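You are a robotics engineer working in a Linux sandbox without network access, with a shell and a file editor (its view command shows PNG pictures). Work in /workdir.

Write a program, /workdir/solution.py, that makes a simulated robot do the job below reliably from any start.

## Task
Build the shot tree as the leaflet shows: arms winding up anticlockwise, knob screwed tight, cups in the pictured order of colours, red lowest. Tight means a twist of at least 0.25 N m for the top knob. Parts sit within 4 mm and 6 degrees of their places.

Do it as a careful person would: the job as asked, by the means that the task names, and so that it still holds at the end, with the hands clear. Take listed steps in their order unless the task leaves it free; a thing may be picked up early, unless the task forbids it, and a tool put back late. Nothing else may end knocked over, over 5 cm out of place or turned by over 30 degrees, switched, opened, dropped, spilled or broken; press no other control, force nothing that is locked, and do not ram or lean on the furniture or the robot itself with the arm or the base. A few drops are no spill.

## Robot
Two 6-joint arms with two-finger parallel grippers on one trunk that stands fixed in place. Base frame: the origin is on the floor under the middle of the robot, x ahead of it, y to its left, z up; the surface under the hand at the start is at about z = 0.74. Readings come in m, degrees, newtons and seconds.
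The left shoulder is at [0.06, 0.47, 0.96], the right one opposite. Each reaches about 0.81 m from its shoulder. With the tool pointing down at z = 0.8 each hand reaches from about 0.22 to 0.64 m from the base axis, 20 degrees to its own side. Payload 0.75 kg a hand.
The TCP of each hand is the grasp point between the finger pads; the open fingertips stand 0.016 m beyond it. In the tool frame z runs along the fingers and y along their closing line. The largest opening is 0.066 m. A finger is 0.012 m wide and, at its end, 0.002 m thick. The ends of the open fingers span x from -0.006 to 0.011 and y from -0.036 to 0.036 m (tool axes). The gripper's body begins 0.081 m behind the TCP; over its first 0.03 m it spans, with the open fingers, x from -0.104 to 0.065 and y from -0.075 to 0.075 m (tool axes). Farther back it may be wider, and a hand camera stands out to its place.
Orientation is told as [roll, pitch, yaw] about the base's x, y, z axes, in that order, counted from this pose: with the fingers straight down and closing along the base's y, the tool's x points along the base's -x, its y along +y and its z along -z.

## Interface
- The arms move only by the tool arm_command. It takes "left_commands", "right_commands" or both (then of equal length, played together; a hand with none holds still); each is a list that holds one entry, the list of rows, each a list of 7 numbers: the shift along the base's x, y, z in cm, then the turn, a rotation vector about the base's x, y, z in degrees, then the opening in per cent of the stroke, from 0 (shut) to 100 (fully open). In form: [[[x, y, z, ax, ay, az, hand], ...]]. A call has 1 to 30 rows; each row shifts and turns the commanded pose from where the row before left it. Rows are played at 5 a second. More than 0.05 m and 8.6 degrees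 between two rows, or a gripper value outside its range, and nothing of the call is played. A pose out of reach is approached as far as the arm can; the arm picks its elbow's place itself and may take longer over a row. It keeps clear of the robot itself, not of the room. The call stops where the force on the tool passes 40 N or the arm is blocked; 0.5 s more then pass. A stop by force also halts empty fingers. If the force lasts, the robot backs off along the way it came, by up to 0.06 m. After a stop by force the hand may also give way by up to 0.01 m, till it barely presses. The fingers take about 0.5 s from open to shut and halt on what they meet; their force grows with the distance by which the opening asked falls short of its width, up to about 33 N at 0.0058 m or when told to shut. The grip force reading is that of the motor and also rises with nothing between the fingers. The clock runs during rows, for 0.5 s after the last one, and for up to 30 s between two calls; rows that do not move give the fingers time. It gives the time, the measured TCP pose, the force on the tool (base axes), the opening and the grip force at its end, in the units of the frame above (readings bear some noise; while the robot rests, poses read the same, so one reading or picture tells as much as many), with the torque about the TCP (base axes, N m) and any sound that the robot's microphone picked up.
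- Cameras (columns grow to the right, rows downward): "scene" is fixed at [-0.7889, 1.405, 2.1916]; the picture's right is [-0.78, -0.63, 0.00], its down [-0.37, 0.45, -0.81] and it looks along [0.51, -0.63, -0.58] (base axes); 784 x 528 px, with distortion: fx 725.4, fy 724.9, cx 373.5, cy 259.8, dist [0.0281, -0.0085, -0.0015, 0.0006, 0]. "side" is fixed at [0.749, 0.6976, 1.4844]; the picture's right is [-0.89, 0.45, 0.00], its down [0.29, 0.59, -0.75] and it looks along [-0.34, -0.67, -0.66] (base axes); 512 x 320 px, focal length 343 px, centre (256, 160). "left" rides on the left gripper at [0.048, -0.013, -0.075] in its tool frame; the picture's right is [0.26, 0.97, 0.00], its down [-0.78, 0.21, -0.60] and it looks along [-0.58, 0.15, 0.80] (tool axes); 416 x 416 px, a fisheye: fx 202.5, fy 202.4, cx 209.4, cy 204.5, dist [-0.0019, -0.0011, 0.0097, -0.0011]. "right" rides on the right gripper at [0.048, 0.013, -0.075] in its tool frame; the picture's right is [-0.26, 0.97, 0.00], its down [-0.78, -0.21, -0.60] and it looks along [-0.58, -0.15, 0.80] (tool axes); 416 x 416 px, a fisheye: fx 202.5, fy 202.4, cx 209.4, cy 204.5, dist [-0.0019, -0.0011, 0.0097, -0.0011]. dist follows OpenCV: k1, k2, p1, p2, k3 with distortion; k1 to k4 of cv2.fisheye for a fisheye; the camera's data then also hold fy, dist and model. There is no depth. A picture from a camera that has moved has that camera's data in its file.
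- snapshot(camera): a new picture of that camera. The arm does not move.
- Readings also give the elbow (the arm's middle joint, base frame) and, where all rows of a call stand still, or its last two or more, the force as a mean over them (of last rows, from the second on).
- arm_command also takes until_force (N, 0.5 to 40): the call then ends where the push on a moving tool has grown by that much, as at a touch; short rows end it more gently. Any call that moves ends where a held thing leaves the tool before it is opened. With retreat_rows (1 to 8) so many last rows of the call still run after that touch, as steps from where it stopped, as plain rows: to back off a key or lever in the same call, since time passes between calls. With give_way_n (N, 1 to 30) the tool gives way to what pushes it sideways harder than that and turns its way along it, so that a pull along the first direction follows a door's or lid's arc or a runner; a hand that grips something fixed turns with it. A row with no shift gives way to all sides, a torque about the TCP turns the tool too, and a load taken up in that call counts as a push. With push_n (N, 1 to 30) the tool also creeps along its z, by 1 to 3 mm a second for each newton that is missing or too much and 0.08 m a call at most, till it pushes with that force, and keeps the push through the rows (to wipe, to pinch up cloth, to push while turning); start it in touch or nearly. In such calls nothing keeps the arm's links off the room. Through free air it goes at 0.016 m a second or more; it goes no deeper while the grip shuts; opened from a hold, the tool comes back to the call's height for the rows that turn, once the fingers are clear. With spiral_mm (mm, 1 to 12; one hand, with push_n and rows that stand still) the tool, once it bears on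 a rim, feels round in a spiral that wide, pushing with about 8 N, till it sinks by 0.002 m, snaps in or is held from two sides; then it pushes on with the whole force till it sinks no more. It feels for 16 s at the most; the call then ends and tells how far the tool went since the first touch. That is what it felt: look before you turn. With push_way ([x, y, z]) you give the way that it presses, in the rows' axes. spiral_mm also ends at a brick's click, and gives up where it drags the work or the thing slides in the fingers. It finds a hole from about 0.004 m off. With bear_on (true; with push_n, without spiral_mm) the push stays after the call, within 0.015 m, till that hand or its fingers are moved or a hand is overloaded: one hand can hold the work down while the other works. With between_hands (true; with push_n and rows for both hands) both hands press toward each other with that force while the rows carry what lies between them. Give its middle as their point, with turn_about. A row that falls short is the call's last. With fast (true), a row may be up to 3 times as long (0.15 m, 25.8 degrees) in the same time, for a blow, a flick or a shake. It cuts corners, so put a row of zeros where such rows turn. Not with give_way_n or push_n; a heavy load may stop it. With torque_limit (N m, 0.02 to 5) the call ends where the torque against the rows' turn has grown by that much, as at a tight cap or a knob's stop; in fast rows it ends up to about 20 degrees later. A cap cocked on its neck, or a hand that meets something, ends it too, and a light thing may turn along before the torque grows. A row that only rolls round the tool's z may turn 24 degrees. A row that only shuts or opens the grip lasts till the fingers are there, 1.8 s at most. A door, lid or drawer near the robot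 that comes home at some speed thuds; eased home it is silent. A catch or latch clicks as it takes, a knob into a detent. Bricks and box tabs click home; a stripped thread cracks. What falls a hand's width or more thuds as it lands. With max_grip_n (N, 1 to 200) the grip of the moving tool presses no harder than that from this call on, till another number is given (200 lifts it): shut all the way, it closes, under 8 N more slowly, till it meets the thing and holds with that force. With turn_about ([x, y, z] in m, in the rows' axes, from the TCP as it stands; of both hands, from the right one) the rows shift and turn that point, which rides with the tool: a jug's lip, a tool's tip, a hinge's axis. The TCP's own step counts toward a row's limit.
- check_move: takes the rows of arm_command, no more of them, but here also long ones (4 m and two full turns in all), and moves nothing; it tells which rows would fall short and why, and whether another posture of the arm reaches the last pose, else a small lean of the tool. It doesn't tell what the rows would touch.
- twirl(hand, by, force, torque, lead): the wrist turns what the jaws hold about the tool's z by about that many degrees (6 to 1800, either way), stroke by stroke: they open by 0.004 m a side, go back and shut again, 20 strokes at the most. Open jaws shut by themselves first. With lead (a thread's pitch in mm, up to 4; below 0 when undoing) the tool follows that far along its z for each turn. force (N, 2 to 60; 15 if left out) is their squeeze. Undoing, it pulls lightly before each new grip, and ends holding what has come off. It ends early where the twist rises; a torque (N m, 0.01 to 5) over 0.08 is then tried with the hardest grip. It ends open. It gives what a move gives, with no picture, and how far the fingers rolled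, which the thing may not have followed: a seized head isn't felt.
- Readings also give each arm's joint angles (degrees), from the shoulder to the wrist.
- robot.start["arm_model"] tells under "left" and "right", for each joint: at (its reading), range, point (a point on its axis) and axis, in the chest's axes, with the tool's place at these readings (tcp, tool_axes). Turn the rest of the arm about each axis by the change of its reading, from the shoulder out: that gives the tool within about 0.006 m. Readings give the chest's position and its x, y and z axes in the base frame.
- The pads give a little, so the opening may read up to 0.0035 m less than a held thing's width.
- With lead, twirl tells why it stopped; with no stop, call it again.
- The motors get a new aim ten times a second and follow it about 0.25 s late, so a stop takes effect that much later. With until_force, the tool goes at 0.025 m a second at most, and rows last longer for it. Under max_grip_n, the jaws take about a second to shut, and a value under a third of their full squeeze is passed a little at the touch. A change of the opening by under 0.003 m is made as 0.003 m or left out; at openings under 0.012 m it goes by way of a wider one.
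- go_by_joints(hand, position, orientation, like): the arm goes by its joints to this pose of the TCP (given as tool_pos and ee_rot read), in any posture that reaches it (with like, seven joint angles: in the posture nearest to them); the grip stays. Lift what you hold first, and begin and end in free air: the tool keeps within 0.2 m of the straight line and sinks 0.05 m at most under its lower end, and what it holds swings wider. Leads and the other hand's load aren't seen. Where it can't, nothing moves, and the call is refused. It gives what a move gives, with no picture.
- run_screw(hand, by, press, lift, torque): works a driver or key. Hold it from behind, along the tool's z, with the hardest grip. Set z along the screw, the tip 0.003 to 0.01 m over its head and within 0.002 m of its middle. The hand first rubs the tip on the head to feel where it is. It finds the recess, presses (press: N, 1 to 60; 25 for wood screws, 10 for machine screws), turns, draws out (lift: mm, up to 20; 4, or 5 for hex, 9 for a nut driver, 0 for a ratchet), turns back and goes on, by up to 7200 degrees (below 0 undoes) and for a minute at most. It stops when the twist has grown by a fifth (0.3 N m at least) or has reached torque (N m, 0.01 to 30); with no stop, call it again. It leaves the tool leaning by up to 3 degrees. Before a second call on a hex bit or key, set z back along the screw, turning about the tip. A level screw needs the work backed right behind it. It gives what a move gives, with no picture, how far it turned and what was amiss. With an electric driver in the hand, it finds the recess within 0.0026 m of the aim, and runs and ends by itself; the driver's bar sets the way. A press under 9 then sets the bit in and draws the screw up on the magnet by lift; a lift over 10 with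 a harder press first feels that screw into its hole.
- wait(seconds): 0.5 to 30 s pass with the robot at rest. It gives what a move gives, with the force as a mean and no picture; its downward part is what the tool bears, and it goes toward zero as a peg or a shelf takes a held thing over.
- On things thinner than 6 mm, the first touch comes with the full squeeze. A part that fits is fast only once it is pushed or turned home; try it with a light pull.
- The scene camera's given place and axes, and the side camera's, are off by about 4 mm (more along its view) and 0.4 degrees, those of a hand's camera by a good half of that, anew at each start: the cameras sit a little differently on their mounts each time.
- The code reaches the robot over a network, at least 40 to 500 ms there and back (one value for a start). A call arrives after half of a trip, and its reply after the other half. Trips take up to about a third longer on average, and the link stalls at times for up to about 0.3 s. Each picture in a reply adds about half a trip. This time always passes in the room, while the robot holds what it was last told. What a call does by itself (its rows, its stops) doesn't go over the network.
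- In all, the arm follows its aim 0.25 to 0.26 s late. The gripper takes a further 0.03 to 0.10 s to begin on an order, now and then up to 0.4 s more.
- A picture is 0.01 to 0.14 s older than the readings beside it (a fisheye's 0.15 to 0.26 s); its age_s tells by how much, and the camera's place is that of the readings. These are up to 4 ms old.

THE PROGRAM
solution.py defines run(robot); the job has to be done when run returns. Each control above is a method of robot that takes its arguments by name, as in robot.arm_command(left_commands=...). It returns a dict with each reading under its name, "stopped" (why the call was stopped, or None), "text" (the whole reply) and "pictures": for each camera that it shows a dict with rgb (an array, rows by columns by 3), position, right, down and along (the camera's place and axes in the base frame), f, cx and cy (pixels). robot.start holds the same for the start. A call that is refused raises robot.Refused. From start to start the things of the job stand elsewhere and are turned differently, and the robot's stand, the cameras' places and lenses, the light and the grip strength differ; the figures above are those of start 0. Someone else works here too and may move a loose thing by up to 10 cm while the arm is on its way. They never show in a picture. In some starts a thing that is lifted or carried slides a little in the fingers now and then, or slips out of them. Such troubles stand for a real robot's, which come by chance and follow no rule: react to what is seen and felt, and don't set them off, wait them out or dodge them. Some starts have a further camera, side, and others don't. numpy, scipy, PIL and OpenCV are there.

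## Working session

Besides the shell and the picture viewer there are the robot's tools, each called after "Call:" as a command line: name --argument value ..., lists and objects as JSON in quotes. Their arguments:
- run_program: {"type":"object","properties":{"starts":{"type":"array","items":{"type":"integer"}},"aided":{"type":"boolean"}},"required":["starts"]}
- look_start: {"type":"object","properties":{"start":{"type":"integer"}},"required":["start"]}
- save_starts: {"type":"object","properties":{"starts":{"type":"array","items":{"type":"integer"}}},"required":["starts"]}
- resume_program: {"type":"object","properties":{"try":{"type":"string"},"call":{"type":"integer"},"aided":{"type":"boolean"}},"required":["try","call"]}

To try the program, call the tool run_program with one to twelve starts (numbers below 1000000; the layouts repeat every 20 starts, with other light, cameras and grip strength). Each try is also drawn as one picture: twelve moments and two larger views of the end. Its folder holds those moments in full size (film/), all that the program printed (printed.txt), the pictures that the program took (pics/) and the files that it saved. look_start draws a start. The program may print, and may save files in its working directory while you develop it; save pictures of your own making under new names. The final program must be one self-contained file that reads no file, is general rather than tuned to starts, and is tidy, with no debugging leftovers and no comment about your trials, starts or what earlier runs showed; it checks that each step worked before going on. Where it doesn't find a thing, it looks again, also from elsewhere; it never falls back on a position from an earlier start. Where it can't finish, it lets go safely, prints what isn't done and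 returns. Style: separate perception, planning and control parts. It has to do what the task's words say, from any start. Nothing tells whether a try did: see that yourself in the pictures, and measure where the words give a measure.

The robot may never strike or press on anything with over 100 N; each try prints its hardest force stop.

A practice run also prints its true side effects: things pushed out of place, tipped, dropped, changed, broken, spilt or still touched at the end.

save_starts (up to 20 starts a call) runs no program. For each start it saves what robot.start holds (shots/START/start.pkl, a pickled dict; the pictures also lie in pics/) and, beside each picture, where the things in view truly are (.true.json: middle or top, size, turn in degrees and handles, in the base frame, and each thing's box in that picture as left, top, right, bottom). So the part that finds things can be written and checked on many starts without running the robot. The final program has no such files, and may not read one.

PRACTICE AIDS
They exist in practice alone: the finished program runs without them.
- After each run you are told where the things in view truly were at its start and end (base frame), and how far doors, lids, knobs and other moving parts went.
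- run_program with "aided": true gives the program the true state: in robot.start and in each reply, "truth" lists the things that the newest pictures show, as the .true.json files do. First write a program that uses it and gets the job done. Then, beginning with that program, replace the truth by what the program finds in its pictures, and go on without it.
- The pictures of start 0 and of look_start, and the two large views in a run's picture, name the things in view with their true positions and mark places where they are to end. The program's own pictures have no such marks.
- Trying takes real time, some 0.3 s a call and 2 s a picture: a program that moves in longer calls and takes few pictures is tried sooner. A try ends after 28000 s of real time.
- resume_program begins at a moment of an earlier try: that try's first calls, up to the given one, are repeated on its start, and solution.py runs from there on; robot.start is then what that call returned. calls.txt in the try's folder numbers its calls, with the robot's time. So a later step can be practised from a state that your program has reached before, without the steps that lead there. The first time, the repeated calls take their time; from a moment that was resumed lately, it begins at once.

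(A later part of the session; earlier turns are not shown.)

```bash
cd /workdir; wc -l src/*.py *.py; cat src/a_geometry.py
```

```text
   303 src/a_geometry.py
   644 src/b_perception.py
   267 src/c_planning.py
    90 src/d_control.py
   226 src/e_handling.py
   169 src/f_job.py
    16 an5.py
    66 dev2.py
     9 dev_main.py
    29 devlog.py
    23 f1.py
    29 harness.py
    41 kin.py
     3 lay.py
    15 mont.py
    59 opt_survey.py
     9 ov.py
    16 plot.py
    50 pnp.py
    11 show.py
    14 solution.py
    16 t2.py
    33 t3.py
    30 t4.py
    90 vis.py
     6 z.py
  2264 total
"""Builds the shot tree: eight arms up the post, the knob screwed tight, eight cups on the dishes.

Perception calibrates both robot arms against the things on the table and keeps a map of these things.
Planning picks grasps, places to hand things over and free paths on that map.
Control turns joint paths into rows for the robot. The job strings the steps together and checks each.
Lengths are in metres, angles in radians, poses 4 x 4 matrices; z = 0 is the table top.
"""
import itertools
from collections import namedtuple

import cv2
import numpy as np
from scipy.optimize import least_squares, linear_sum_assignment
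from scipy.sparse.csgraph import dijkstra
from scipy.spatial import ConvexHull
from scipy.spatial.transform import Rotation

MM = 1e-3
DEG = np.pi / 180
UP = np.array([0.0, 0.0, 1.0])
SIDES = {"right": -1, "left": 1}
COLOUR_ORDER = ["red", "orange", "yellow", "green", "teal", "blue", "purple", "pink"]


class Trouble(Exception):
    """A step did not work."""


# ======================================================================================================
# Geometry
# ======================================================================================================

def rot(axis, angle):
    """Rotation matrices about a coordinate axis (0, 1 or 2) for one angle or an array of them."""
    angle = np.asarray(angle, float)
    i, j = (axis + 1) % 3, (axis + 2) % 3
    R = np.zeros(angle.shape + (3, 3))
    R[..., axis, axis] = 1
    R[..., i, i] = R[..., j, j] = np.cos(angle)
    R[..., j, i] = np.sin(angle)
    R[..., i, j] = -np.sin(angle)
    return R


def pose(R=np.eye(3), p=(0, 0, 0)):
    R, p = np.asarray(R, float), np.asarray(p, float)
    T = np.zeros(np.broadcast_shapes(R.shape[:-2], p.shape[:-1]) + (4, 4))
    T[..., :3, :3], T[..., :3, 3], T[..., 3, 3] = R, p, 1
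    return T


def flat_pose(x, y, yaw=0.0, z=0.0):
    return pose(rot(2, yaw), (x, y, z))


def raised(T, height):
    """The pose moved up by a height, or by each of an array of heights."""
    return pose(p=np.multiply.outer(height, UP)) @ T


def invert(T):
    return np.linalg.inv(T)


def moved(T, points):
    return points @ np.swapaxes(T[..., :3, :3], -1, -2) + T[..., None, :3, 3]


def from_twist(x):
    return pose(cv2.Rodrigues(np.array(x[3:], float))[0], x[:3])


def to_twist(T):
    return np.r_[T[:3, 3], Rotation.from_matrix(T[:3, :3]).as_rotvec()]


def adjoint(T):
    """Carries a small twist from the frame T into the frame that T is given in."""
    A = np.zeros((6, 6))
    A[:3, :3] = A[3:, 3:] = T[:3, :3]
    A[:3, 3:] = np.cross(T[:3, 3], T[:3, :3].T).T
    return A


def unit(v):
    return v / (np.linalg.norm(v, axis=-1, keepdims=True) + 1e-12)


def wrap(angle, period=2 * np.pi):
    return (angle + period / 2) % period - period / 2


def yaw_of(T):
    return np.arctan2(T[1, 0], T[0, 0])


def tilt_of(T):
    return np.arccos(np.clip(T[2, 2], -1, 1))


def between(A, B, shares):
    """Poses on the straight way from A to B."""
    turn = Rotation.from_matrix(B[:3, :3] @ A[:3, :3].T).as_rotvec()
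    return pose(Rotation.from_rotvec(np.outer(shares, turn)).as_matrix() @ A[:3, :3],
                A[:3, 3] + np.outer(shares, B[:3, 3] - A[:3, 3]))


def apart(A, B):
    """Distance and angle between two poses."""
    twist = to_twist(invert(A) @ B)
    return np.linalg.norm(twist[:3]), np.linalg.norm(twist[3:])


def eased(rows):
    """Shares of a way, one a row, that start and end slowly."""
    t = np.arange(1, rows + 1) / rows
    return t - np.sin(2 * np.pi * t) / (3 * np.pi)


def spread(shift, turn):
    """Covariance of a twist; shift in mm and turn in degrees, each one number or three."""
    return np.diag(np.r_[np.ones(3) * shift * MM, np.ones(3) * turn * DEG] ** 2)


# ======================================================================================================
# The robot's build
# ======================================================================================================

TABLE_HEIGHT = 0.74
SHOULDER = {side: np.array([0.06, 0.47 * sign, 0.96 - TABLE_HEIGHT]) for side, sign in SIDES.items()}
UPPER_ARM, ELBOW_KINK = np.hypot(0.3, 0.05955), np.arctan2(0.05955, 0.3)
FOREARM, WRIST_TO_TCP = 0.3, 0.1997
JOINT_MIN = np.array([-110, -95, 25, -150, 12, -171]) * DEG
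JOINT_MAX = np.array([110, 66, 168, 150, 122, 171]) * DEG
FINGERS_DOWN = np.diag([-1.0, 1.0, -1.0])
FLANGE_TO_TOOL = rot(1, np.pi / 2)
STROKE = 0.066
PINCH = np.array([0.004, 0.0, 0.012])  # where the fingertips touch a thing, in the tool frame


def forward(side, q):
    """Elbow, wrist and tool pose for joint angles q[..., 6]."""
    swing = rot(2, q[..., 0])
    elbow = SHOULDER[side] + UPPER_ARM * (swing @ rot(1, q[..., 1] + ELBOW_KINK))[..., 2]
    forearm = swing @ rot(1, q[..., 1] + q[..., 2] - np.pi / 2)
    wrist = elbow + FOREARM * forearm[..., 0]
    flange = forearm @ rot(0, q[..., 3]) @ rot(1, q[..., 4]) @ rot(0, q[..., 5])
    return elbow, wrist, pose(flange @ FLANGE_TO_TOOL, wrist + WRIST_TO_TCP * flange[..., 0])


def inverse(side, T):
    """Joint angles for tool poses T[..., 4, 4]; a pose out of reach gives a straight elbow."""
    wrist = T[..., :3, 3] - WRIST_TO_TCP * T[..., :3, 2] - SHOULDER[side]
    out, height = np.hypot(wrist[..., 0], wrist[..., 1]), wrist[..., 2]
    span = np.hypot(out, height)
    bend = np.arccos(np.clip((UPPER_ARM ** 2 + span ** 2 - FOREARM ** 2) / (2 * UPPER_ARM * span), -1, 1))
    lean = np.arctan2(out, height) - bend
    dip = np.arctan2(UPPER_ARM * np.cos(lean) - height, out - UPPER_ARM * np.sin(lean))
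    swing = np.arctan2(wrist[..., 1], wrist[..., 0])
    M = np.swapaxes(rot(2, swing) @ rot(1, dip), -1, -2) @ T[..., :3, :3] @ FLANGE_TO_TOOL.T
    return np.stack([swing, lean - ELBOW_KINK, dip + np.pi / 2 - lean + ELBOW_KINK,
                     np.arctan2(M[..., 1, 0], -M[..., 2, 0]), np.arccos(np.clip(M[..., 0, 0], -1, 1)),
                     np.arctan2(M[..., 0, 1], M[..., 0, 2])], -1)


def within_limits(q):
    return ((q >= JOINT_MIN) & (q <= JOINT_MAX)).all(-1)


def gravity_levers(side, q):
    """How strongly the arm's weight loads each joint, as lever lengths."""
    elbow, wrist, tool = forward(side, q)
    out = rot(2, q[..., 0])[..., 0]
    forearm = unit(wrist - elbow)
    hand = 0.05 * tool[..., :3, 2]
    at_elbow = wrist - elbow + hand
    at_shoulder = at_elbow + 1.5 * (elbow - SHOULDER[side])
    pitch_axis = unit(np.cross(forearm, hand))
    zero = np.zeros(q.shape[:-1])
    return np.stack([zero, (at_shoulder * out).sum(-1), (at_elbow * out).sum(-1),
                     -np.cross(forearm, hand)[..., 2], -np.cross(pitch_axis, hand)[..., 2], zero], -1)


def leaning(azimuth, tilt, camera_on_top):
    """Tool orientation whose fingers lean by tilt toward an azimuth and close along a level line."""
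    return rot(2, azimuth) @ rot(1, -np.asarray(tilt)) @ FINGERS_DOWN @ rot(2, np.pi * np.asarray(camera_on_top))


def pinching(point, R):
    """Tool pose with orientation R that has its fingertips at a point."""
    return pose(R, point - R @ PINCH)


# Balls (x, y, z, radius; mm) that cover a finger, with y counted outward from its pad, and the rest of a hand.
FINGER_BALLS = MM * np.array([
    (4, 2, 11, 5), (3, 4, -1, 8), (2, 7, -16, 11), (-7, 10, -33, 11), (11, 10, -33, 11),
    (-11, 16, -54, 15), (15, 16, -54, 15), (0, 20, -72, 18)])
BODY_BALLS = MM * np.array(
    [(x, y, -97, 19) for x in (-12, 12) for y in (-60, -30, 0, 30, 60)]
    + [(0, y, -127, 28) for y in (-45, 0, 45)] + [(0, 0, -160, 38), (0, 0, -200, 40)]
    + [(-88, -8, -113, 26), (-88, 8, -113, 26), (-50, 0, -112, 20), (47, -12, -90, 19), (47, 12, -90, 19)])
# Convex pieces of a finger (mm) as the hand's own camera sees it.
FINGER_OUTLINE = [MM * np.array(piece) for piece in (
    [(x, y, 16) for x in (-2, 9.5) for y in (0, 2)] + [(x, y, -46) for x in (-21, 24) for y in (2.5, 24)],
    [(x, y, z) for x, z in ((-25, -46), (26, -44), (29, -55), (26, -72), (-25, -72)) for y in (5, 30)])]


def hand_balls(opening):
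    finger = FINGER_BALLS + (0, opening / 2, 0, 0)
    return np.vstack([finger, finger * (1, -1, 1, 1), BODY_BALLS])


# ======================================================================================================
# The parts' shapes
# ======================================================================================================

BASE_RADIUS, BASE_HEIGHT, FIRST_SEAT = 0.078, 0.012, 0.0335
POST_FLAT, POST_SHOULDER, POST_TOP, STUD_TOP = 0.012, 0.1945, 0.2005, 0.214
RING_FLAT, BORE_FLAT, RING_HEIGHT = 0.018, 0.01235, 0.0212
ARM_LENGTH, DISH_RADIUS, DISH_HEIGHT, DISH_FLOOR = 0.098, 0.023, 0.014, 0.004
CUP_FOOT, CUP_RIM, CUP_HEIGHT = 0.017, 0.0225, 0.056
KNOB_RADIUS, KNURL_HEIGHT, KNOB_HEIGHT, THREAD_PITCH = 0.018, 0.013, 0.0365, 0.00125
FACET = np.pi / 4

# layers: groups of convex pieces, later groups in front; hole: the two mouths of a bore;
# creases: sharp edges (both ends and both faces' normals);
# drums: upright cylinders (x, bottom, top, radius, bore) that fill the part.
Shape = namedtuple("Shape", "name layers hole creases drums centre")


def circle(radius, z, x=0.0, corners=32, phase=0.0):
    a = (np.arange(corners) + phase) * 2 * np.pi / corners
    return np.c_[x + radius * np.cos(a), radius * np.sin(a), np.full(corners, z)]


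def octagon(flat, z):
    return circle(flat / np.cos(FACET / 2), z, corners=8, phase=0.5)


def lathe(*profile, x=0.0, corners=32):
    return np.vstack([circle(radius, z, x, corners) for radius, z in profile])


def creases_of(piece):
    hull = ConvexHull(piece)
    normals = hull.equations[:, :3]
    return np.array([(*piece[np.delete(hull.simplices[face], k)], normals[face], normals[other])
                     for face, others in enumerate(hull.neighbors) for k, other in enumerate(others)
                     if face < other and normals[face] @ normals[other] < 0.95])


RING = np.vstack([octagon(RING_FLAT, 0), octagon(RING_FLAT, RING_HEIGHT)])
BORE = (octagon(BORE_FLAT, 0), octagon(BORE_FLAT, RING_HEIGHT))
POST = np.vstack([octagon(POST_FLAT, FIRST_SEAT), octagon(POST_FLAT, POST_SHOULDER), octagon(0.009, POST_TOP)])
NO_CREASES = np.zeros((0, 4, 3))
ARM = Shape(
    "arm",
    [[RING, np.array(list(itertools.product((RING_FLAT, ARM_LENGTH - 0.022), (-0.005, 0.005), (0, 0.008)))),
      lathe((DISH_RADIUS, 0), (DISH_RADIUS, DISH_HEIGHT), x=ARM_LENGTH)]],
    BORE,
    np.array([c for c in creases_of(RING) if c[:2, 2].min() > 0]
             + [(a, b, UP, unit(-(a + b) * (1, 1, 0))) for a, b in zip(BORE[1], np.roll(BORE[1], 1, 0))]),
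    np.array([(0, 0, RING_HEIGHT, 0.019, 0.0128), (ARM_LENGTH, 0, DISH_HEIGHT, DISH_RADIUS, 0)]
             + [(x, 0, 0.008, 0.006, 0) for x in (0.025, 0.036, 0.047, 0.058, 0.069)]),
    np.array([0.05, 0, 0.008]))
CUP = Shape(
    "cup", [[lathe((CUP_FOOT, 0), (CUP_RIM, CUP_HEIGHT))]], (), NO_CREASES,
    np.array([(0, 0, 0.02, 0.019, 0), (0, 0.02, 0.04, 0.021, 0), (0, 0.04, CUP_HEIGHT, CUP_RIM, 0)]),
    np.array([0, 0, 0.03]))
KNOB = Shape(
    "knob",
    [[lathe((KNOB_RADIUS, 0), (KNOB_RADIUS, KNURL_HEIGHT)),
      lathe((0.0073, KNURL_HEIGHT), (0.0122, 0.0287), (0.00785, KNOB_HEIGHT))]], (), NO_CREASES,
    np.array([(0, 0, KNURL_HEIGHT, KNOB_RADIUS, 0), (0, KNURL_HEIGHT, KNOB_HEIGHT, 0.0122, 0)]),
    np.array([0, 0, 0.013]))
TREE = Shape(
    "tree",
    [[lathe((BASE_RADIUS, 0), (BASE_RADIUS, BASE_HEIGHT), corners=64)],
     [POST, lathe((0.004, POST_TOP), (0.004, STUD_TOP), corners=16)]], (),
    np.array([c for c in creases_of(POST) if c[:2, 2].max() > FIRST_SEAT]),
    np.array([(0, 0, BASE_HEIGHT, BASE_RADIUS, 0), (0, 0, FIRST_SEAT, 0.019, 0), (0, 0, POST_TOP, 0.0125, 0),
              (0, 0, STUD_TOP, 0.004, 0)]),
    np.array([0, 0, 0.006]))
IN_DISH = flat_pose(ARM_LENGTH, 0, 0, DISH_FLOOR)


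def seat(level):
    """Pose of the arm on that level (0 is the lowest) in the frame of the base."""
    return flat_pose(0, 0, level * FACET, FIRST_SEAT + level * RING_HEIGHT)


def balls_of(shape):
    """Balls (x, y, z, radius) that roughly cover a part."""
    x, bottom, top, radius, _ = shape.drums.T
    half = np.minimum(radius, (top - bottom) / 2 + 0.002)
    balls = []
    for k in range(len(x)):
        inner = radius[k] - half[k]
        centres = circle(inner, (bottom[k] + top[k]) / 2, x[k], 6 if inner > 0.002 else 1)
        balls.append(np.c_[centres, np.full(len(centres), half[k])])
    return np.vstack(balls)
```

```bash
cd /workdir; cat src/d_control.py; cat src/e_handling.py
```

```text
# ======================================================================================================
# Control
# ======================================================================================================

JOINT_SAG = np.array([0, 2.3, 1.3, 7, 7, 0]) * DEG  # per metre of gravity lever
JOINT_FRICTION = np.array([0.16, 0.5, 0.4, 0.16, 0.27, 0.25]) * DEG
LOADED_FRICTION = np.array([0, 1.15, 0, 0, 0, 0]) * DEG  # per metre of gravity lever
ROW_SHIFT, ROW_TURN, ROW_ROLL, ROWS_PER_CALL = 0.049, 8.5 * DEG, 23.5 * DEG, 30


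def tool_reading(side, reply):
    R = Rotation.from_euler("xyz", reply[side + "_ee_rot"], degrees=True).as_matrix() @ FINGERS_DOWN
    return pose(R, np.array(reply[side + "_tool_pos"]) - TABLE_HEIGHT * UP)


class Limb:
    """One robot arm. It follows paths of joint readings and makes up for the joints' sag and friction."""

    def __init__(self, robot, side):
        self.robot, self.side = robot, side
        self.take(robot.start)
        self.command = self.q - self.sag(self.q)
        self.opening = STROKE

    def take(self, reply):
        self.q = inverse(self.side, tool_reading(self.side, reply))
        self.width = reply[self.side + "_grip_width"]
        self.force = np.array(reply[self.side + "_ft_force"])
        self.torque = np.array(reply[self.side + "_ft_torque"])
        self.stopped = reply.get("stopped")

    def sag(self, q):
        return JOINT_SAG * gravity_levers(self.side, q)

    def play(self, commands, openings=None, **options):
        """Sends one row for each joint command, or several where the step is too long for one."""
        openings = np.broadcast_to(self.opening if openings is None else openings, len(commands))
        poses = forward(self.side, np.vstack([self.command, commands]))[2]
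        rows = []
        for before, after, opening in zip(poses, poses[1:], openings):
            shift = after[:3, 3] - before[:3, 3]
            turn = Rotation.from_matrix(after[:3, :3] @ before[:3, :3].T).as_rotvec()
            only_rolls = np.linalg.norm(shift) + np.linalg.norm(after[:3, 2] - before[:3, 2]) < 1e-9
            most = ROW_ROLL if only_rolls else ROW_TURN
            n = int(max(np.linalg.norm(shift) / ROW_SHIFT, np.linalg.norm(turn) / most)) + 1
            rows += [np.r_[shift * 100 / n, turn / DEG / n, 100 * min(opening / STROKE, 1)].tolist()] * n
        self.command, self.opening = commands[-1], float(openings[-1])
        for first in range(0, len(rows), ROWS_PER_CALL):
            call = {self.side + "_commands": [rows[first:first + ROWS_PER_CALL]]}
            self.take(self.robot.arm_command(**call, **options))
            if self.stopped:
                self.command = self.q
                break

    def follow(self, path, openings=None, touching=False, **options):
        """Goes through joint readings, one a row, and comes to rest at the last."""
        levers = gravity_levers(self.side, path)
        friction = JOINT_FRICTION + LOADED_FRICTION * np.abs(levers)
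        plain = path - JOINT_SAG * levers
        commands, last, way = [], self.q, np.zeros(6)
        for q, command, lag in zip(path, plain, friction):
            moving = np.abs(q - last) > 0.04 * DEG
            way, last = np.where(moving, np.sign(q - last), way), np.where(moving, q, last)
            commands.append(command + way * lag)
        if openings is not None:
            openings = np.pad(np.broadcast_to(openings, len(path)), (0, 2), mode="edge")
        self.play(np.array(commands + [commands[-1], plain[-1]]), openings, **options)
        if not touching and not self.stopped:
            self.command = self.command + 0.5 * (self.q - path[-1])

    def travel(self, waypoints, opening=None):
        """Goes straight in joint space from one waypoint to the next, easing in and out of each."""
        path, start = [], self.q
        for end in waypoints:
            tools = forward(self.side, np.linspace(start, end, 9))[2]
            length = np.linalg.norm(np.diff(tools[:, :3, 3], axis=0), axis=1).sum()
            rows = int(max(length / 0.03, np.abs(end - start).max() / (6 * DEG))) + 2
            path.append(start + np.outer(eased(rows), end - start))
            start = end
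        self.follow(np.vstack(path), opening)

    def grip(self, opening, squeeze=None):
        options = {} if squeeze is None else {"max_grip_n": squeeze}
        self.play(np.array([self.command] * 2), opening, **options)

    def roll(self, angle, **options):
        """Turns the last joint alone."""
        self.play(self.command[None] + angle * np.eye(6)[5], **options)


# ======================================================================================================
# Handling: looking, picking and placing, each checked by sight
# ======================================================================================================

SQUEEZE = {"arm": 200, "cup": 9, "knob": 200}  # N; 200 is the hardest grip
JUST_GRASPED = spread((1.2, 0.8, 1.2), (1.5, 2.5, 2))  # in the tool's frame


class Hands:
    """Both robot arms with their cameras, working on the map."""

    def __init__(self, robot):
        self.robot = robot
        self.limbs = {side: Limb(robot, side) for side in SIDES}
        self.world = Map({side: invert(tool_reading(side, robot.start)) @ camera_reading(robot.start["pictures"][side])
                          for side in SIDES})
        self.planner = Planner(self.world)
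        self.active = "right"  # the other arm is parked

    def held(self, side):
        return next((body for body in self.world.bodies if body.holder == side), None)

    def picture(self, side):
        picture = self.robot.snapshot(camera=side)["pictures"][side]
        return View(side, picture, self.world.mounts[side], self.limbs[side].width)

    def look(self, side):
        """Corrects the map by a new picture; parts that are gone from their places count as lost."""
        view = self.picture(side)
        for body in self.world.observe(view):
            if body.holder not in SIDES and not (body.holder and body.shape is ARM) and body.shape is not TREE:
                body.lost = True
        trace("look", view)
        return view

    def arrived(self, side):
        """Notes the end of a move, and makes sure that it was not stopped and that the hand has not lost its part."""
        limb, body = self.limbs[side], self.held(side)
        self.world.move(side, limb.q)
        if body:
            self.world.loosen(body, spread(0.15, 0.25))
            if limb.width < 0.02:
                body.holder, body.local, body.lost = None, flat_pose(*self.world.pose(body)[:2, 3]), True
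                raise Trouble(f"the {body.name} slipped out of the {side} hand")
        if limb.stopped:
            raise Trouble(f"the {side} arm was stopped: {limb.stopped}")

    def travel(self, side, q, opening=None):
        """Goes to a posture by a free way, once the other arm is parked."""
        if side != self.active:
            self.travel(self.active, mirrored(self.active, PARK))
            self.active = side
        limb, body, load = self.limbs[side], self.held(side), None
        if body:
            load = balls_of(body.shape)
            load[:, :3] = moved(body.local, load[:, :3])
        if opening is not None and opening > limb.width or body is None and limb.opening == 0:
            widest = opening or STROKE
        else:
            widest = limb.width
        limb.travel(self.planner.room(side, [body]).route(limb.q, q, widest, load), opening)
        self.arrived(side)
        trace("travel", side, limb.q - q)

    def trace_path(self, side, tools, **options):
        """Follows tool poses, one a row."""
        limb = self.limbs[side]
        path = self.world.readings(side, tools)
        if np.abs(np.diff(np.vstack([limb.q, path]), axis=0)).max() > 40 * DEG:
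            raise Trouble(f"the {side} wrist cannot follow")
        limb.follow(path, **options)
        self.arrived(side)
        trace("path", side, tools[-1])

    def glide(self, side, T, pace=0.012, **options):
        """Takes the tool straight to a pose."""
        start = self.world.tool(side)
        distance, angle = apart(start, T)
        self.trace_path(side, between(start, T, eased(int(max(distance / pace, angle / (4 * DEG))) + 1)), **options)

    def tool_for(self, body, T):
        return T @ invert(body.local)

    def align(self, side, aim, tolerance, tries=4):
        """Looks and corrects until the tool is at aim(). tolerance: level distance, height and angle."""
        for left in range(tries, -1, -1):
            self.look(side)
            now, wanted = self.world.tool(side), aim()
            off = moved(now, PINCH[None])[0] - moved(wanted, PINCH[None])[0]
            error = np.array([np.hypot(*off[:2]), abs(off[2]), apart(now, wanted)[1]])
            trace("align", error)
            if (error < tolerance).all() or not left:
                return (error / tolerance).max()
            self.glide(side, wanted)

    def rise(self, side, height=LIFT):
        self.glide(side, raised(self.world.tool(side), height))

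    def pick(self, body, side, grasp):
        world, limb = self.world, self.limbs[side]
        trace("step", "pick", body.name, side, grasp)

        def aim():
            if body.lost or apart(planned, world.pose(body) @ grasp["tool"])[0] > 0.015:
                raise Trouble(f"the {body.name} is not where it was")
            return world.pose(body) @ grasp["tool"]

        planned, opening = world.pose(body) @ grasp["tool"], opening_for(grasp["width"])
        self.travel(side, world.readings(side, raised(planned, LIFT)), opening)
        self.look(side)
        body.lost |= not body.seen
        if not len(self.planner.holds(body, side, grasp[None])[0]) and apart(planned, aim())[0] > 0.003:
            raise Trouble(f"no room to take the {body.name}")
        self.glide(side, aim())
        self.align(side, aim, (0.002, 0.0022, 3 * DEG), 2)
        limb.grip(0, SQUEEZE[body.shape.name])
        trace("grip", limb.width, grasp["width"])
        if abs(limb.width + 0.001 - grasp["width"]) > 0.005:
            world.loosen(body, world.shove(body))
            raise Trouble(f"missed the {body.name}")
        local = invert(world.tool(side)) @ world.pose(body)
        local[1, 3] -= moved(local @ grasp["tool"], PINCH[None])[0, 1]
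        to_part = adjoint(invert(pose(p=-PINCH) @ local))
        world.put(body, local, to_part @ JUST_GRASPED @ to_part.T, side)
        self.rise(side)

    def carry(self, body, side, T):
        """Takes a held part to a pose in free air, and sees how it lies in the hand before and after."""
        self.look(side)
        q = self.world.readings(side, self.tool_for(body, T))
        if not ((q > JOINT_MIN - 3 * DEG) & (q < JOINT_MAX + 3 * DEG)).all():
            raise Trouble(f"the {body.name} has slid too far in the fingers")
        self.travel(side, q)
        self.look(side)
        if not body.seen:
            raise Trouble(f"cannot make out the {body.name} in the hand")

    def let_go(self, body, side, local, doubt, holder=None):
        limb = self.limbs[side]
        limb.grip(opening_for(limb.width))
        self.world.move(side, limb.q)
        self.world.put(body, local, doubt, holder)

    def put_down(self, body, side, T):
        """Sets a held part on the table."""
        trace("step", "put down", body.name, side, T[:3, 3])
        self.carry(body, side, raised(T, LIFT))
        self.glide(side, self.tool_for(body, raised(T, 0.004)))
        self.look(side)
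        self.glide(side, self.tool_for(body, raised(T, -0.001)), pace=0.003, touching=True)
        at = self.world.pose(body)
        if tilt_of(T) < 0.1:
            self.let_go(body, side, flat_pose(*at[:2, 3], yaw_of(at)), ON_TABLE)
        else:
            self.let_go(body, side, at, spread(4, 6))
        self.rise(side)
        self.look(side)
        body.lost |= not body.seen

    def bring(self, body, grasps, goal):
        """Gets a part into a hand that can take it to a goal, by way of the table if need be. Gives that move."""
        for stops in range(3):
            move = self.planner.direct(body, grasps, goal)
            if move.cost > 3.5 + 3 * stops:
                leg = self.planner.relay(body, grasps, goal)
                trace("step", "relay", move.cost, leg.cost)
                if leg.cost + 2 < move.cost:
                    self.pick(body, leg.side, leg.grasp)
                    self.put_down(body, leg.side, leg.pose)
                    self.find_lost()
                    continue
            if move.side:
                self.pick(body, move.side, move.grasp)
                return move
            break
        raise Trouble(f"no way to take the {body.name} to its place")

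    def view_from_above(self, point, distance, steepness, count):
        """Yields views of a point from different directions, with the arm at work if it can."""
        taken = []
        for side in sorted(SIDES, key=lambda s: s != self.active):
            for q, azimuth in zip(*self.planner.viewpoints(side, point, distance, steepness)):
                if len(taken) < count and all(abs(wrap(azimuth - other)) > 50 * DEG for other in taken):
                    taken.append(azimuth)
                    self.travel(side, q, STROKE)
                    yield self.look(side)

    def look_around(self, point):
        """Yields views, first of the table near a point and then of all of it."""
        yield from self.view_from_above(point, 0.3, 65 * DEG, 3)
        for side in sorted(SIDES, key=lambda s: s != self.active):
            for q in SURVEY:
                self.travel(side, mirrored(side, q), STROKE)
                yield self.look(side)

    def find_lost(self):
        """Searches until no part counts as lost."""
        for body in self.world.bodies:
            if body.lost:
                trace("step", "search", body.name)
                views = []
                for view in self.look_around(self.world.pose(body)[:3, 3]):
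                    views.append(view)
                    if len(views) > 1 and find_again(self.world, views[-3:], body):
                        self.planner.extent.include(body)
                        break
                else:
                    raise Trouble(f"cannot find the {body.name}")

    def free_hands(self):
        """After trouble: puts down what a hand still holds and lifts the hand clear."""
        side = self.active
        limb, body = self.limbs[side], self.held(side)
        if body is None and limb.opening == 0:
            limb.grip(opening_for(max(limb.width, 0.035)))
        self.world.move(side, limb.q)
        if self.planner.room(side).clearance(limb.q[None], limb.width)[0] < 0.015:
            self.rise(side, 0.04)
        if body:
            self.look(side)
            T = self.planner.way_down(body, side, np.array((invert(body.local), limb.width, 0), Grasp))
            if T is None:
                raise Trouble(f"nowhere to put the {body.name} down")
            self.put_down(body, side, T)
```

```bash
cd /workdir; cat src/f_job.py; cat dev_main.py harness.py devlog.py
```

```text
# ======================================================================================================
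# The job
# ======================================================================================================

OVER_STUD = STUD_TOP + 0.014
ON_POST = POST_SHOULDER - 0.006  # a ring whose bottom is down to this height is past the post's taper
STACK_TOP = FIRST_SEAT + 8 * RING_HEIGHT
SEATED = spread(0.3, (1, 1.5, 2))
TIGHT = 0.5  # N m as read, which is to leave 0.25 N m beyond the joints' friction
STROKE_ANGLE = 90 * DEG


class Job:
    def __init__(self, robot):
        self.hands = Hands(robot)
        self.world, self.planner = self.hands.world, self.hands.planner
        self.tree = self.knob = None
        self.arms, self.cups, self.stack = [], [], []
        self.tight = False

    def on_post(self, height, yaw=0.0):
        return self.world.pose(self.tree) @ flat_pose(0, 0, yaw, height)

    def in_tree(self, body):
        return invert(self.world.pose(self.tree)) @ self.world.pose(body)

    def jolted(self, shift, turn):
        """The tree has been touched, so it and its arms may have moved by some mm and degrees."""
        self.world.loosen(self.tree, spread((shift, shift, 0), (0, 0, turn)))
        for arm in self.stack:
            self.world.loosen(arm, spread(0.05, (0.2, 0.4, 0.5)))

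    # ---- Getting to know the robot and the table ----

    def survey(self):
        hands, world = self.hands, self.world
        for side, limb in hands.limbs.items():
            start = forward(side, limb.q)[2]
            up = inverse(side, raised(start, max(0.31 - start[2, 3], 0)))
            limb.travel([up] if side == "right" else [up, mirrored(side, PARK)])
        views = []
        for side, limb in hands.limbs.items():
            for q in SURVEY:
                limb.travel([mirrored(side, q)])
                views.append(hands.picture(side))
            if side == "right":
                limb.travel([PARK])
        hands.active = "left"
        calibrate_roughly(world, views)
        rough = world.doubt.copy()
        find_parts(world, views)
        for view in views:
            world.observe(view)
        self.tree, self.knob = world.bodies[0], world.bodies[-1]
        self.arms = [body for body in world.bodies if body.shape is ARM]
        self.cups = sorted((b for b in world.bodies if b.shape is CUP), key=lambda b: COLOUR_ORDER.index(b.colour))
        for body in world.bodies:
            self.planner.extent.include(body)
        world.move("right", hands.limbs["right"].q)
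        if self.tree.lost:
            raise Trouble("cannot find the base with the post")
        close = list(hands.view_from_above(self.on_post(0.185)[:3, 3], 0.13, 45 * DEG, 3))
        self.tree.local = flat_pose(*self.tree.local[:2, 3], post_yaw(world, close, self.tree))
        world.doubt = rough
        for body in world.bodies:
            if not body.lost:
                world.put(body, flat_pose(*body.local[:2, 3], yaw_of(body.local)), ON_TABLE)
        for view in views + close:
            world.observe(view)
        for side, limb in hands.limbs.items():
            world.move(side, limb.q)
        hands.find_lost()
        turn = flat_pose(0, 0, self.planner.tree_turn(self.tree, self.cups))
        world.put(self.tree, self.tree.local @ turn, spread((1, 1, 0.1), (0.05, 0.05, 0.7)))
        trace("step", "tree", self.tree.local[:2, 3] * 1000, yaw_of(self.tree.local) / DEG)

    # ---- Arms ----

    def mount_arm(self):
        """Puts the next arm on the post."""
        level = len(self.stack)
        lowest = max(seat(level)[2, 3], 0.165)
        goal = Goal(self.on_post(lowest, level * FACET)[None], OVER_STUD - lowest)
        loose = [arm for arm in self.arms if arm not in self.stack]
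        costs = [min(self.planner.direct(arm, THREADING_GRASPS, goal).cost, 5 + self.remoteness(arm))
                 + 8 * min(self.remoteness(arm), 0.25) for arm in loose]
        arm = loose[np.argmin(costs)]
        side = self.hands.bring(arm, THREADING_GRASPS, goal).side
        self.thread(arm, side, level * FACET)
        self.lower(arm, side, level)

    def remoteness(self, body):
        points = moved(self.in_tree(body), balls_of(body.shape)[:, :3])
        return np.linalg.norm(points[:, :2], axis=1).min()

    def thread(self, arm, side, yaw):
        """Works a held arm's ring over the post's taper."""
        hands = self.hands
        trace("step", "thread", len(self.stack))

        def aim(height, off=np.eye(4)):
            return hands.tool_for(arm, self.on_post(height, yaw) @ off)

        hands.carry(arm, side, self.on_post(OVER_STUD, yaw))
        for attempt in range(6):
            hands.glide(side, aim(POST_TOP + 0.003), pace=0.008)
            hands.align(side, lambda: aim(POST_TOP + 0.003), (0.0008, 0.002, 0.8 * DEG))
            heights = np.r_[np.linspace(POST_TOP, ON_POST, 6), np.full(4 + 2 * attempt, ON_POST)]
            size = np.sin(np.linspace(0, np.pi, len(heights))) * attempt
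            hands.trace_path(side, np.array([
                aim(height, flat_pose(0.5 * MM * s * np.cos(1.3 * k), 0.5 * MM * s * np.sin(1.3 * k),
                                      0.7 * DEG * s * np.sin(0.9 * k)))
                for k, (height, s) in enumerate(zip(heights, size))]), touching=True)
            self.jolted(0.2, 0.2)
            hands.look(side)
            trace("step", "threaded?", attempt, to_twist(invert(flat_pose(0, 0, yaw)) @ self.in_tree(arm)) / np.r_[[MM] * 3, [DEG] * 3])
            if self.in_tree(arm)[2, 3] < POST_SHOULDER - 0.0025:
                return
            hands.rise(side, 0.01)
        hands.rise(side, 0.03)
        raise Trouble("the ring does not go on the post")

    def lower(self, arm, side, level):
        """Guides a threaded arm down as far as the hand can follow, lets it slide home and checks that it has."""
        hands, limb = self.hands, self.hands.limbs[side]
        heights = np.linspace(ON_POST - 0.005, seat(level)[2, 3], 40)
        tools = hands.tool_for(arm, raised(self.on_post(0, level * FACET), heights))
        q = self.world.readings(side, tools)
        free = within_limits(q) & (self.planner.room(side, [arm]).clearance(q, opening_for(limb.width)) > 0.005)
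        last = max(np.argmin(np.r_[free, False]) - 1, 0)
        self.stack.append(arm)
        try:
            hands.glide(side, tools[last], pace=0.006, touching=True)
        finally:
            hands.let_go(arm, side, seat(level), SEATED, self.tree)
        hands.rise(side, OVER_STUD - heights[last])
        self.jolted(0.4, 0.4)
        trace("step", "released at", heights[last], "now", self.height_of(arm, side, level, heights[last]))

    def height_of(self, arm, side, level, highest):
        """Sees how far down the post an arm has come."""
        self.world.put(arm, seat(level), SEATED, self.tree)
        arm.lost = True
        view = self.hands.look(side)
        heights = np.arange(0, highest - seat(level)[2, 3] + 0.004, 0.007)
        fits = [refit(self.world, [view], arm, raised(seat(level), height), spread((0.5, 0.5, 4), 2), self.tree)
                for height in heights]
        quality, T = max(fits, key=lambda fit: fit[0] + 0.05 * (fit[1][2, 3] < seat(level)[2, 3] + 0.004))
        trace("step", "heights", np.array([f[0] for f in fits]))
        self.world.put(arm, seat(level) if T[2, 3] < seat(level)[2, 3] + 0.004 else T, SEATED, self.tree)
        return T[2, 3] - seat(level)[2, 3]

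    def build(self):
        self.survey()
        while len(self.stack) < 8:
            self.attempt(self.mount_arm)

    def attempt(self, step, tries=5):
        for left in range(tries - 1, -1, -1):
            try:
                self.hands.free_hands()
                self.hands.find_lost()
                return step()
            except Trouble as trouble:
                trace("step", "TROUBLE", trouble)
                if not left:
                    raise
import os; os.environ['OMP_NUM_THREADS']=os.environ['OPENBLAS_NUM_THREADS']='1'
import sys; sys.path.insert(0,'/workdir')
import harness, devlog, cv2
cv2.setNumThreads(1)
P=harness.load()
def job(robot):
    j=P.Job(robot); devlog.attach(P,j,robot); j.survey()
    for _ in range(3): j.attempt(j.mount_arm,2)
def run(robot): harness.main(robot,job)
import pickle,sys,glob,time,traceback,types,cv2,numpy as np
np.set_printoptions(precision=2,suppress=True,linewidth=200)
def load(parts='*',root='/workdir/src'):
    m=types.ModuleType('prog'); sys.modules['prog']=m; m.trace=lambda *a:None
    for f in sorted(glob.glob(root+'/'+parts+'_*.py')): exec(compile(open(f).read(),f,'exec'),m.__dict__)
    return m
def slim(r):
    r=dict(r); r.pop('arm_model',None)
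    r['pictures']={c:dict(p,rgb=cv2.imencode('.png',p['rgb'])[1]) for c,p in (r.get('pictures') or {}).items()}
    return r
def fat(r):
    r=dict(r); r['pictures']={c:dict(p,rgb=cv2.imdecode(p['rgb'],1)) for c,p in r['pictures'].items()}
    return r
class Recorder:
    def __init__(s,robot):
        s.robot=robot; s.start=robot.start; s.Refused=robot.Refused; s.log=[('start',{},slim(robot.start))]
    def __getattr__(s,name):
        def call(**k):
            r=getattr(s.robot,name)(**k); s.log.append((name,k,slim(r))); return r
        return call
def main(robot,f):
    rec=Recorder(robot); out=sys.stdout; sys.stdout=open('out.txt','w',buffering=1); t=time.time(); c=time.process_time()
    try: f(rec)
    except Exception: traceback.print_exc(file=sys.stdout); print(traceback.format_exc()[-600:],file=out)
    finally:
        pickle.dump(rec.log,open('log.pkl','wb')); sys.stdout=out
        print('calls',len(rec.log),'real',round(time.time()-t),'cpu',round(time.process_time()-c))
def log(run,start=None):
    return pickle.load(open(glob.glob('/workdir/runs/%03d_start%s'%(run,'*' if start is None else start))[0]+'/log.pkl','rb'))
import numpy as np,pickle,cv2,os
def attach(P,job,rec=None,draw=True):
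    D=P.DEG; fits=[]; W=job.world; os.makedirs('ov',exist_ok=True)
    def n(): return len(rec.log)-1 if rec else 0
    def trace(kind,*a):
        if kind=='fit':
            v,b,e,share,f=a; T=P.invert(v.camera)@W.pose(b)@P.from_twist(f.twist); fits.append((b,share,f,v.project(P.moved(T,e.points)),v))
        elif kind=='look':
            v=a[0]; F=[f for f in fits if f[4] is v]; fits.clear()
            print('   look c%d'%n(),' '.join('%s%s:%.2f/%.2f/%d'%(b.name[:3],'*' if b.holder in P.SIDES else '',s,f.quality,f.surprise) for b,s,f,_,_ in F if b.holder in P.SIDES or b.shape is P.TREE or f.quality<0.6 or f.surprise>15),'n',len(F),*['LOST '+b.name for b in W.bodies if b.lost])
            if draw:
                im=cv2.resize(np.clip(v.tone[:,:,::-1]*185,0,255).astype(np.uint8),None,fx=2,fy=2,interpolation=cv2.INTER_CUBIC)
                for b,s,f,px,_ in F:
                    for p in px: cv2.circle(im,(int(round(p[0]*2+.5)),int(round(p[1]*2+.5))),1,(0,255,0) if b.seen else (0,0,255),-1)
                cv2.imwrite('ov/%04d.jpg'%n(),im,[1,88])
        elif kind=='travel': print('   travel c%d'%n(),a[0][0],a[1]/D)
        elif kind=='path':
            T=W.tool(a[0]); L=job.hands.limbs[a[0]]; print('   path c%d'%n(),a[0][0],'at',T[:3,3]*1000,'err',(T[:3,3]-a[1][:3,3])*1000,P.to_twist(P.pose(T[:3,:3]@a[1][:3,:3].T))[3:]/D,'F',L.force,'T',L.torque,'w %.1f'%(L.width*1000))
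        elif kind=='align': print('   align',a[0]/[1e-3,1e-3,D])
        elif kind=='found': a[1]<0.45 and print('weak',a[0],a[1])
        elif kind=='yaw': print('yaw',((a[0]-a[0].min())[::2]*1000).round().astype(int))
        elif kind=='step':
            o=[]
            for x in a:
                if getattr(x,'dtype',None)==P.Grasp: T=x['tool']; x='tilt %d %s az %d%s cost %.1f'%(round(np.arccos(-T[2,2])/D),'top' if T[2,0]>0 else 'below',round(np.arctan2(T[1,2],T[0,2])/D),' dish' if T[0,3]>0.05 else '',x['cost'])
                o.append(round(float(x),4) if isinstance(x,float) else x)
            print('c%d'%n(),*o)
        else: print('  ',kind,*a)
    P.trace=trace
```

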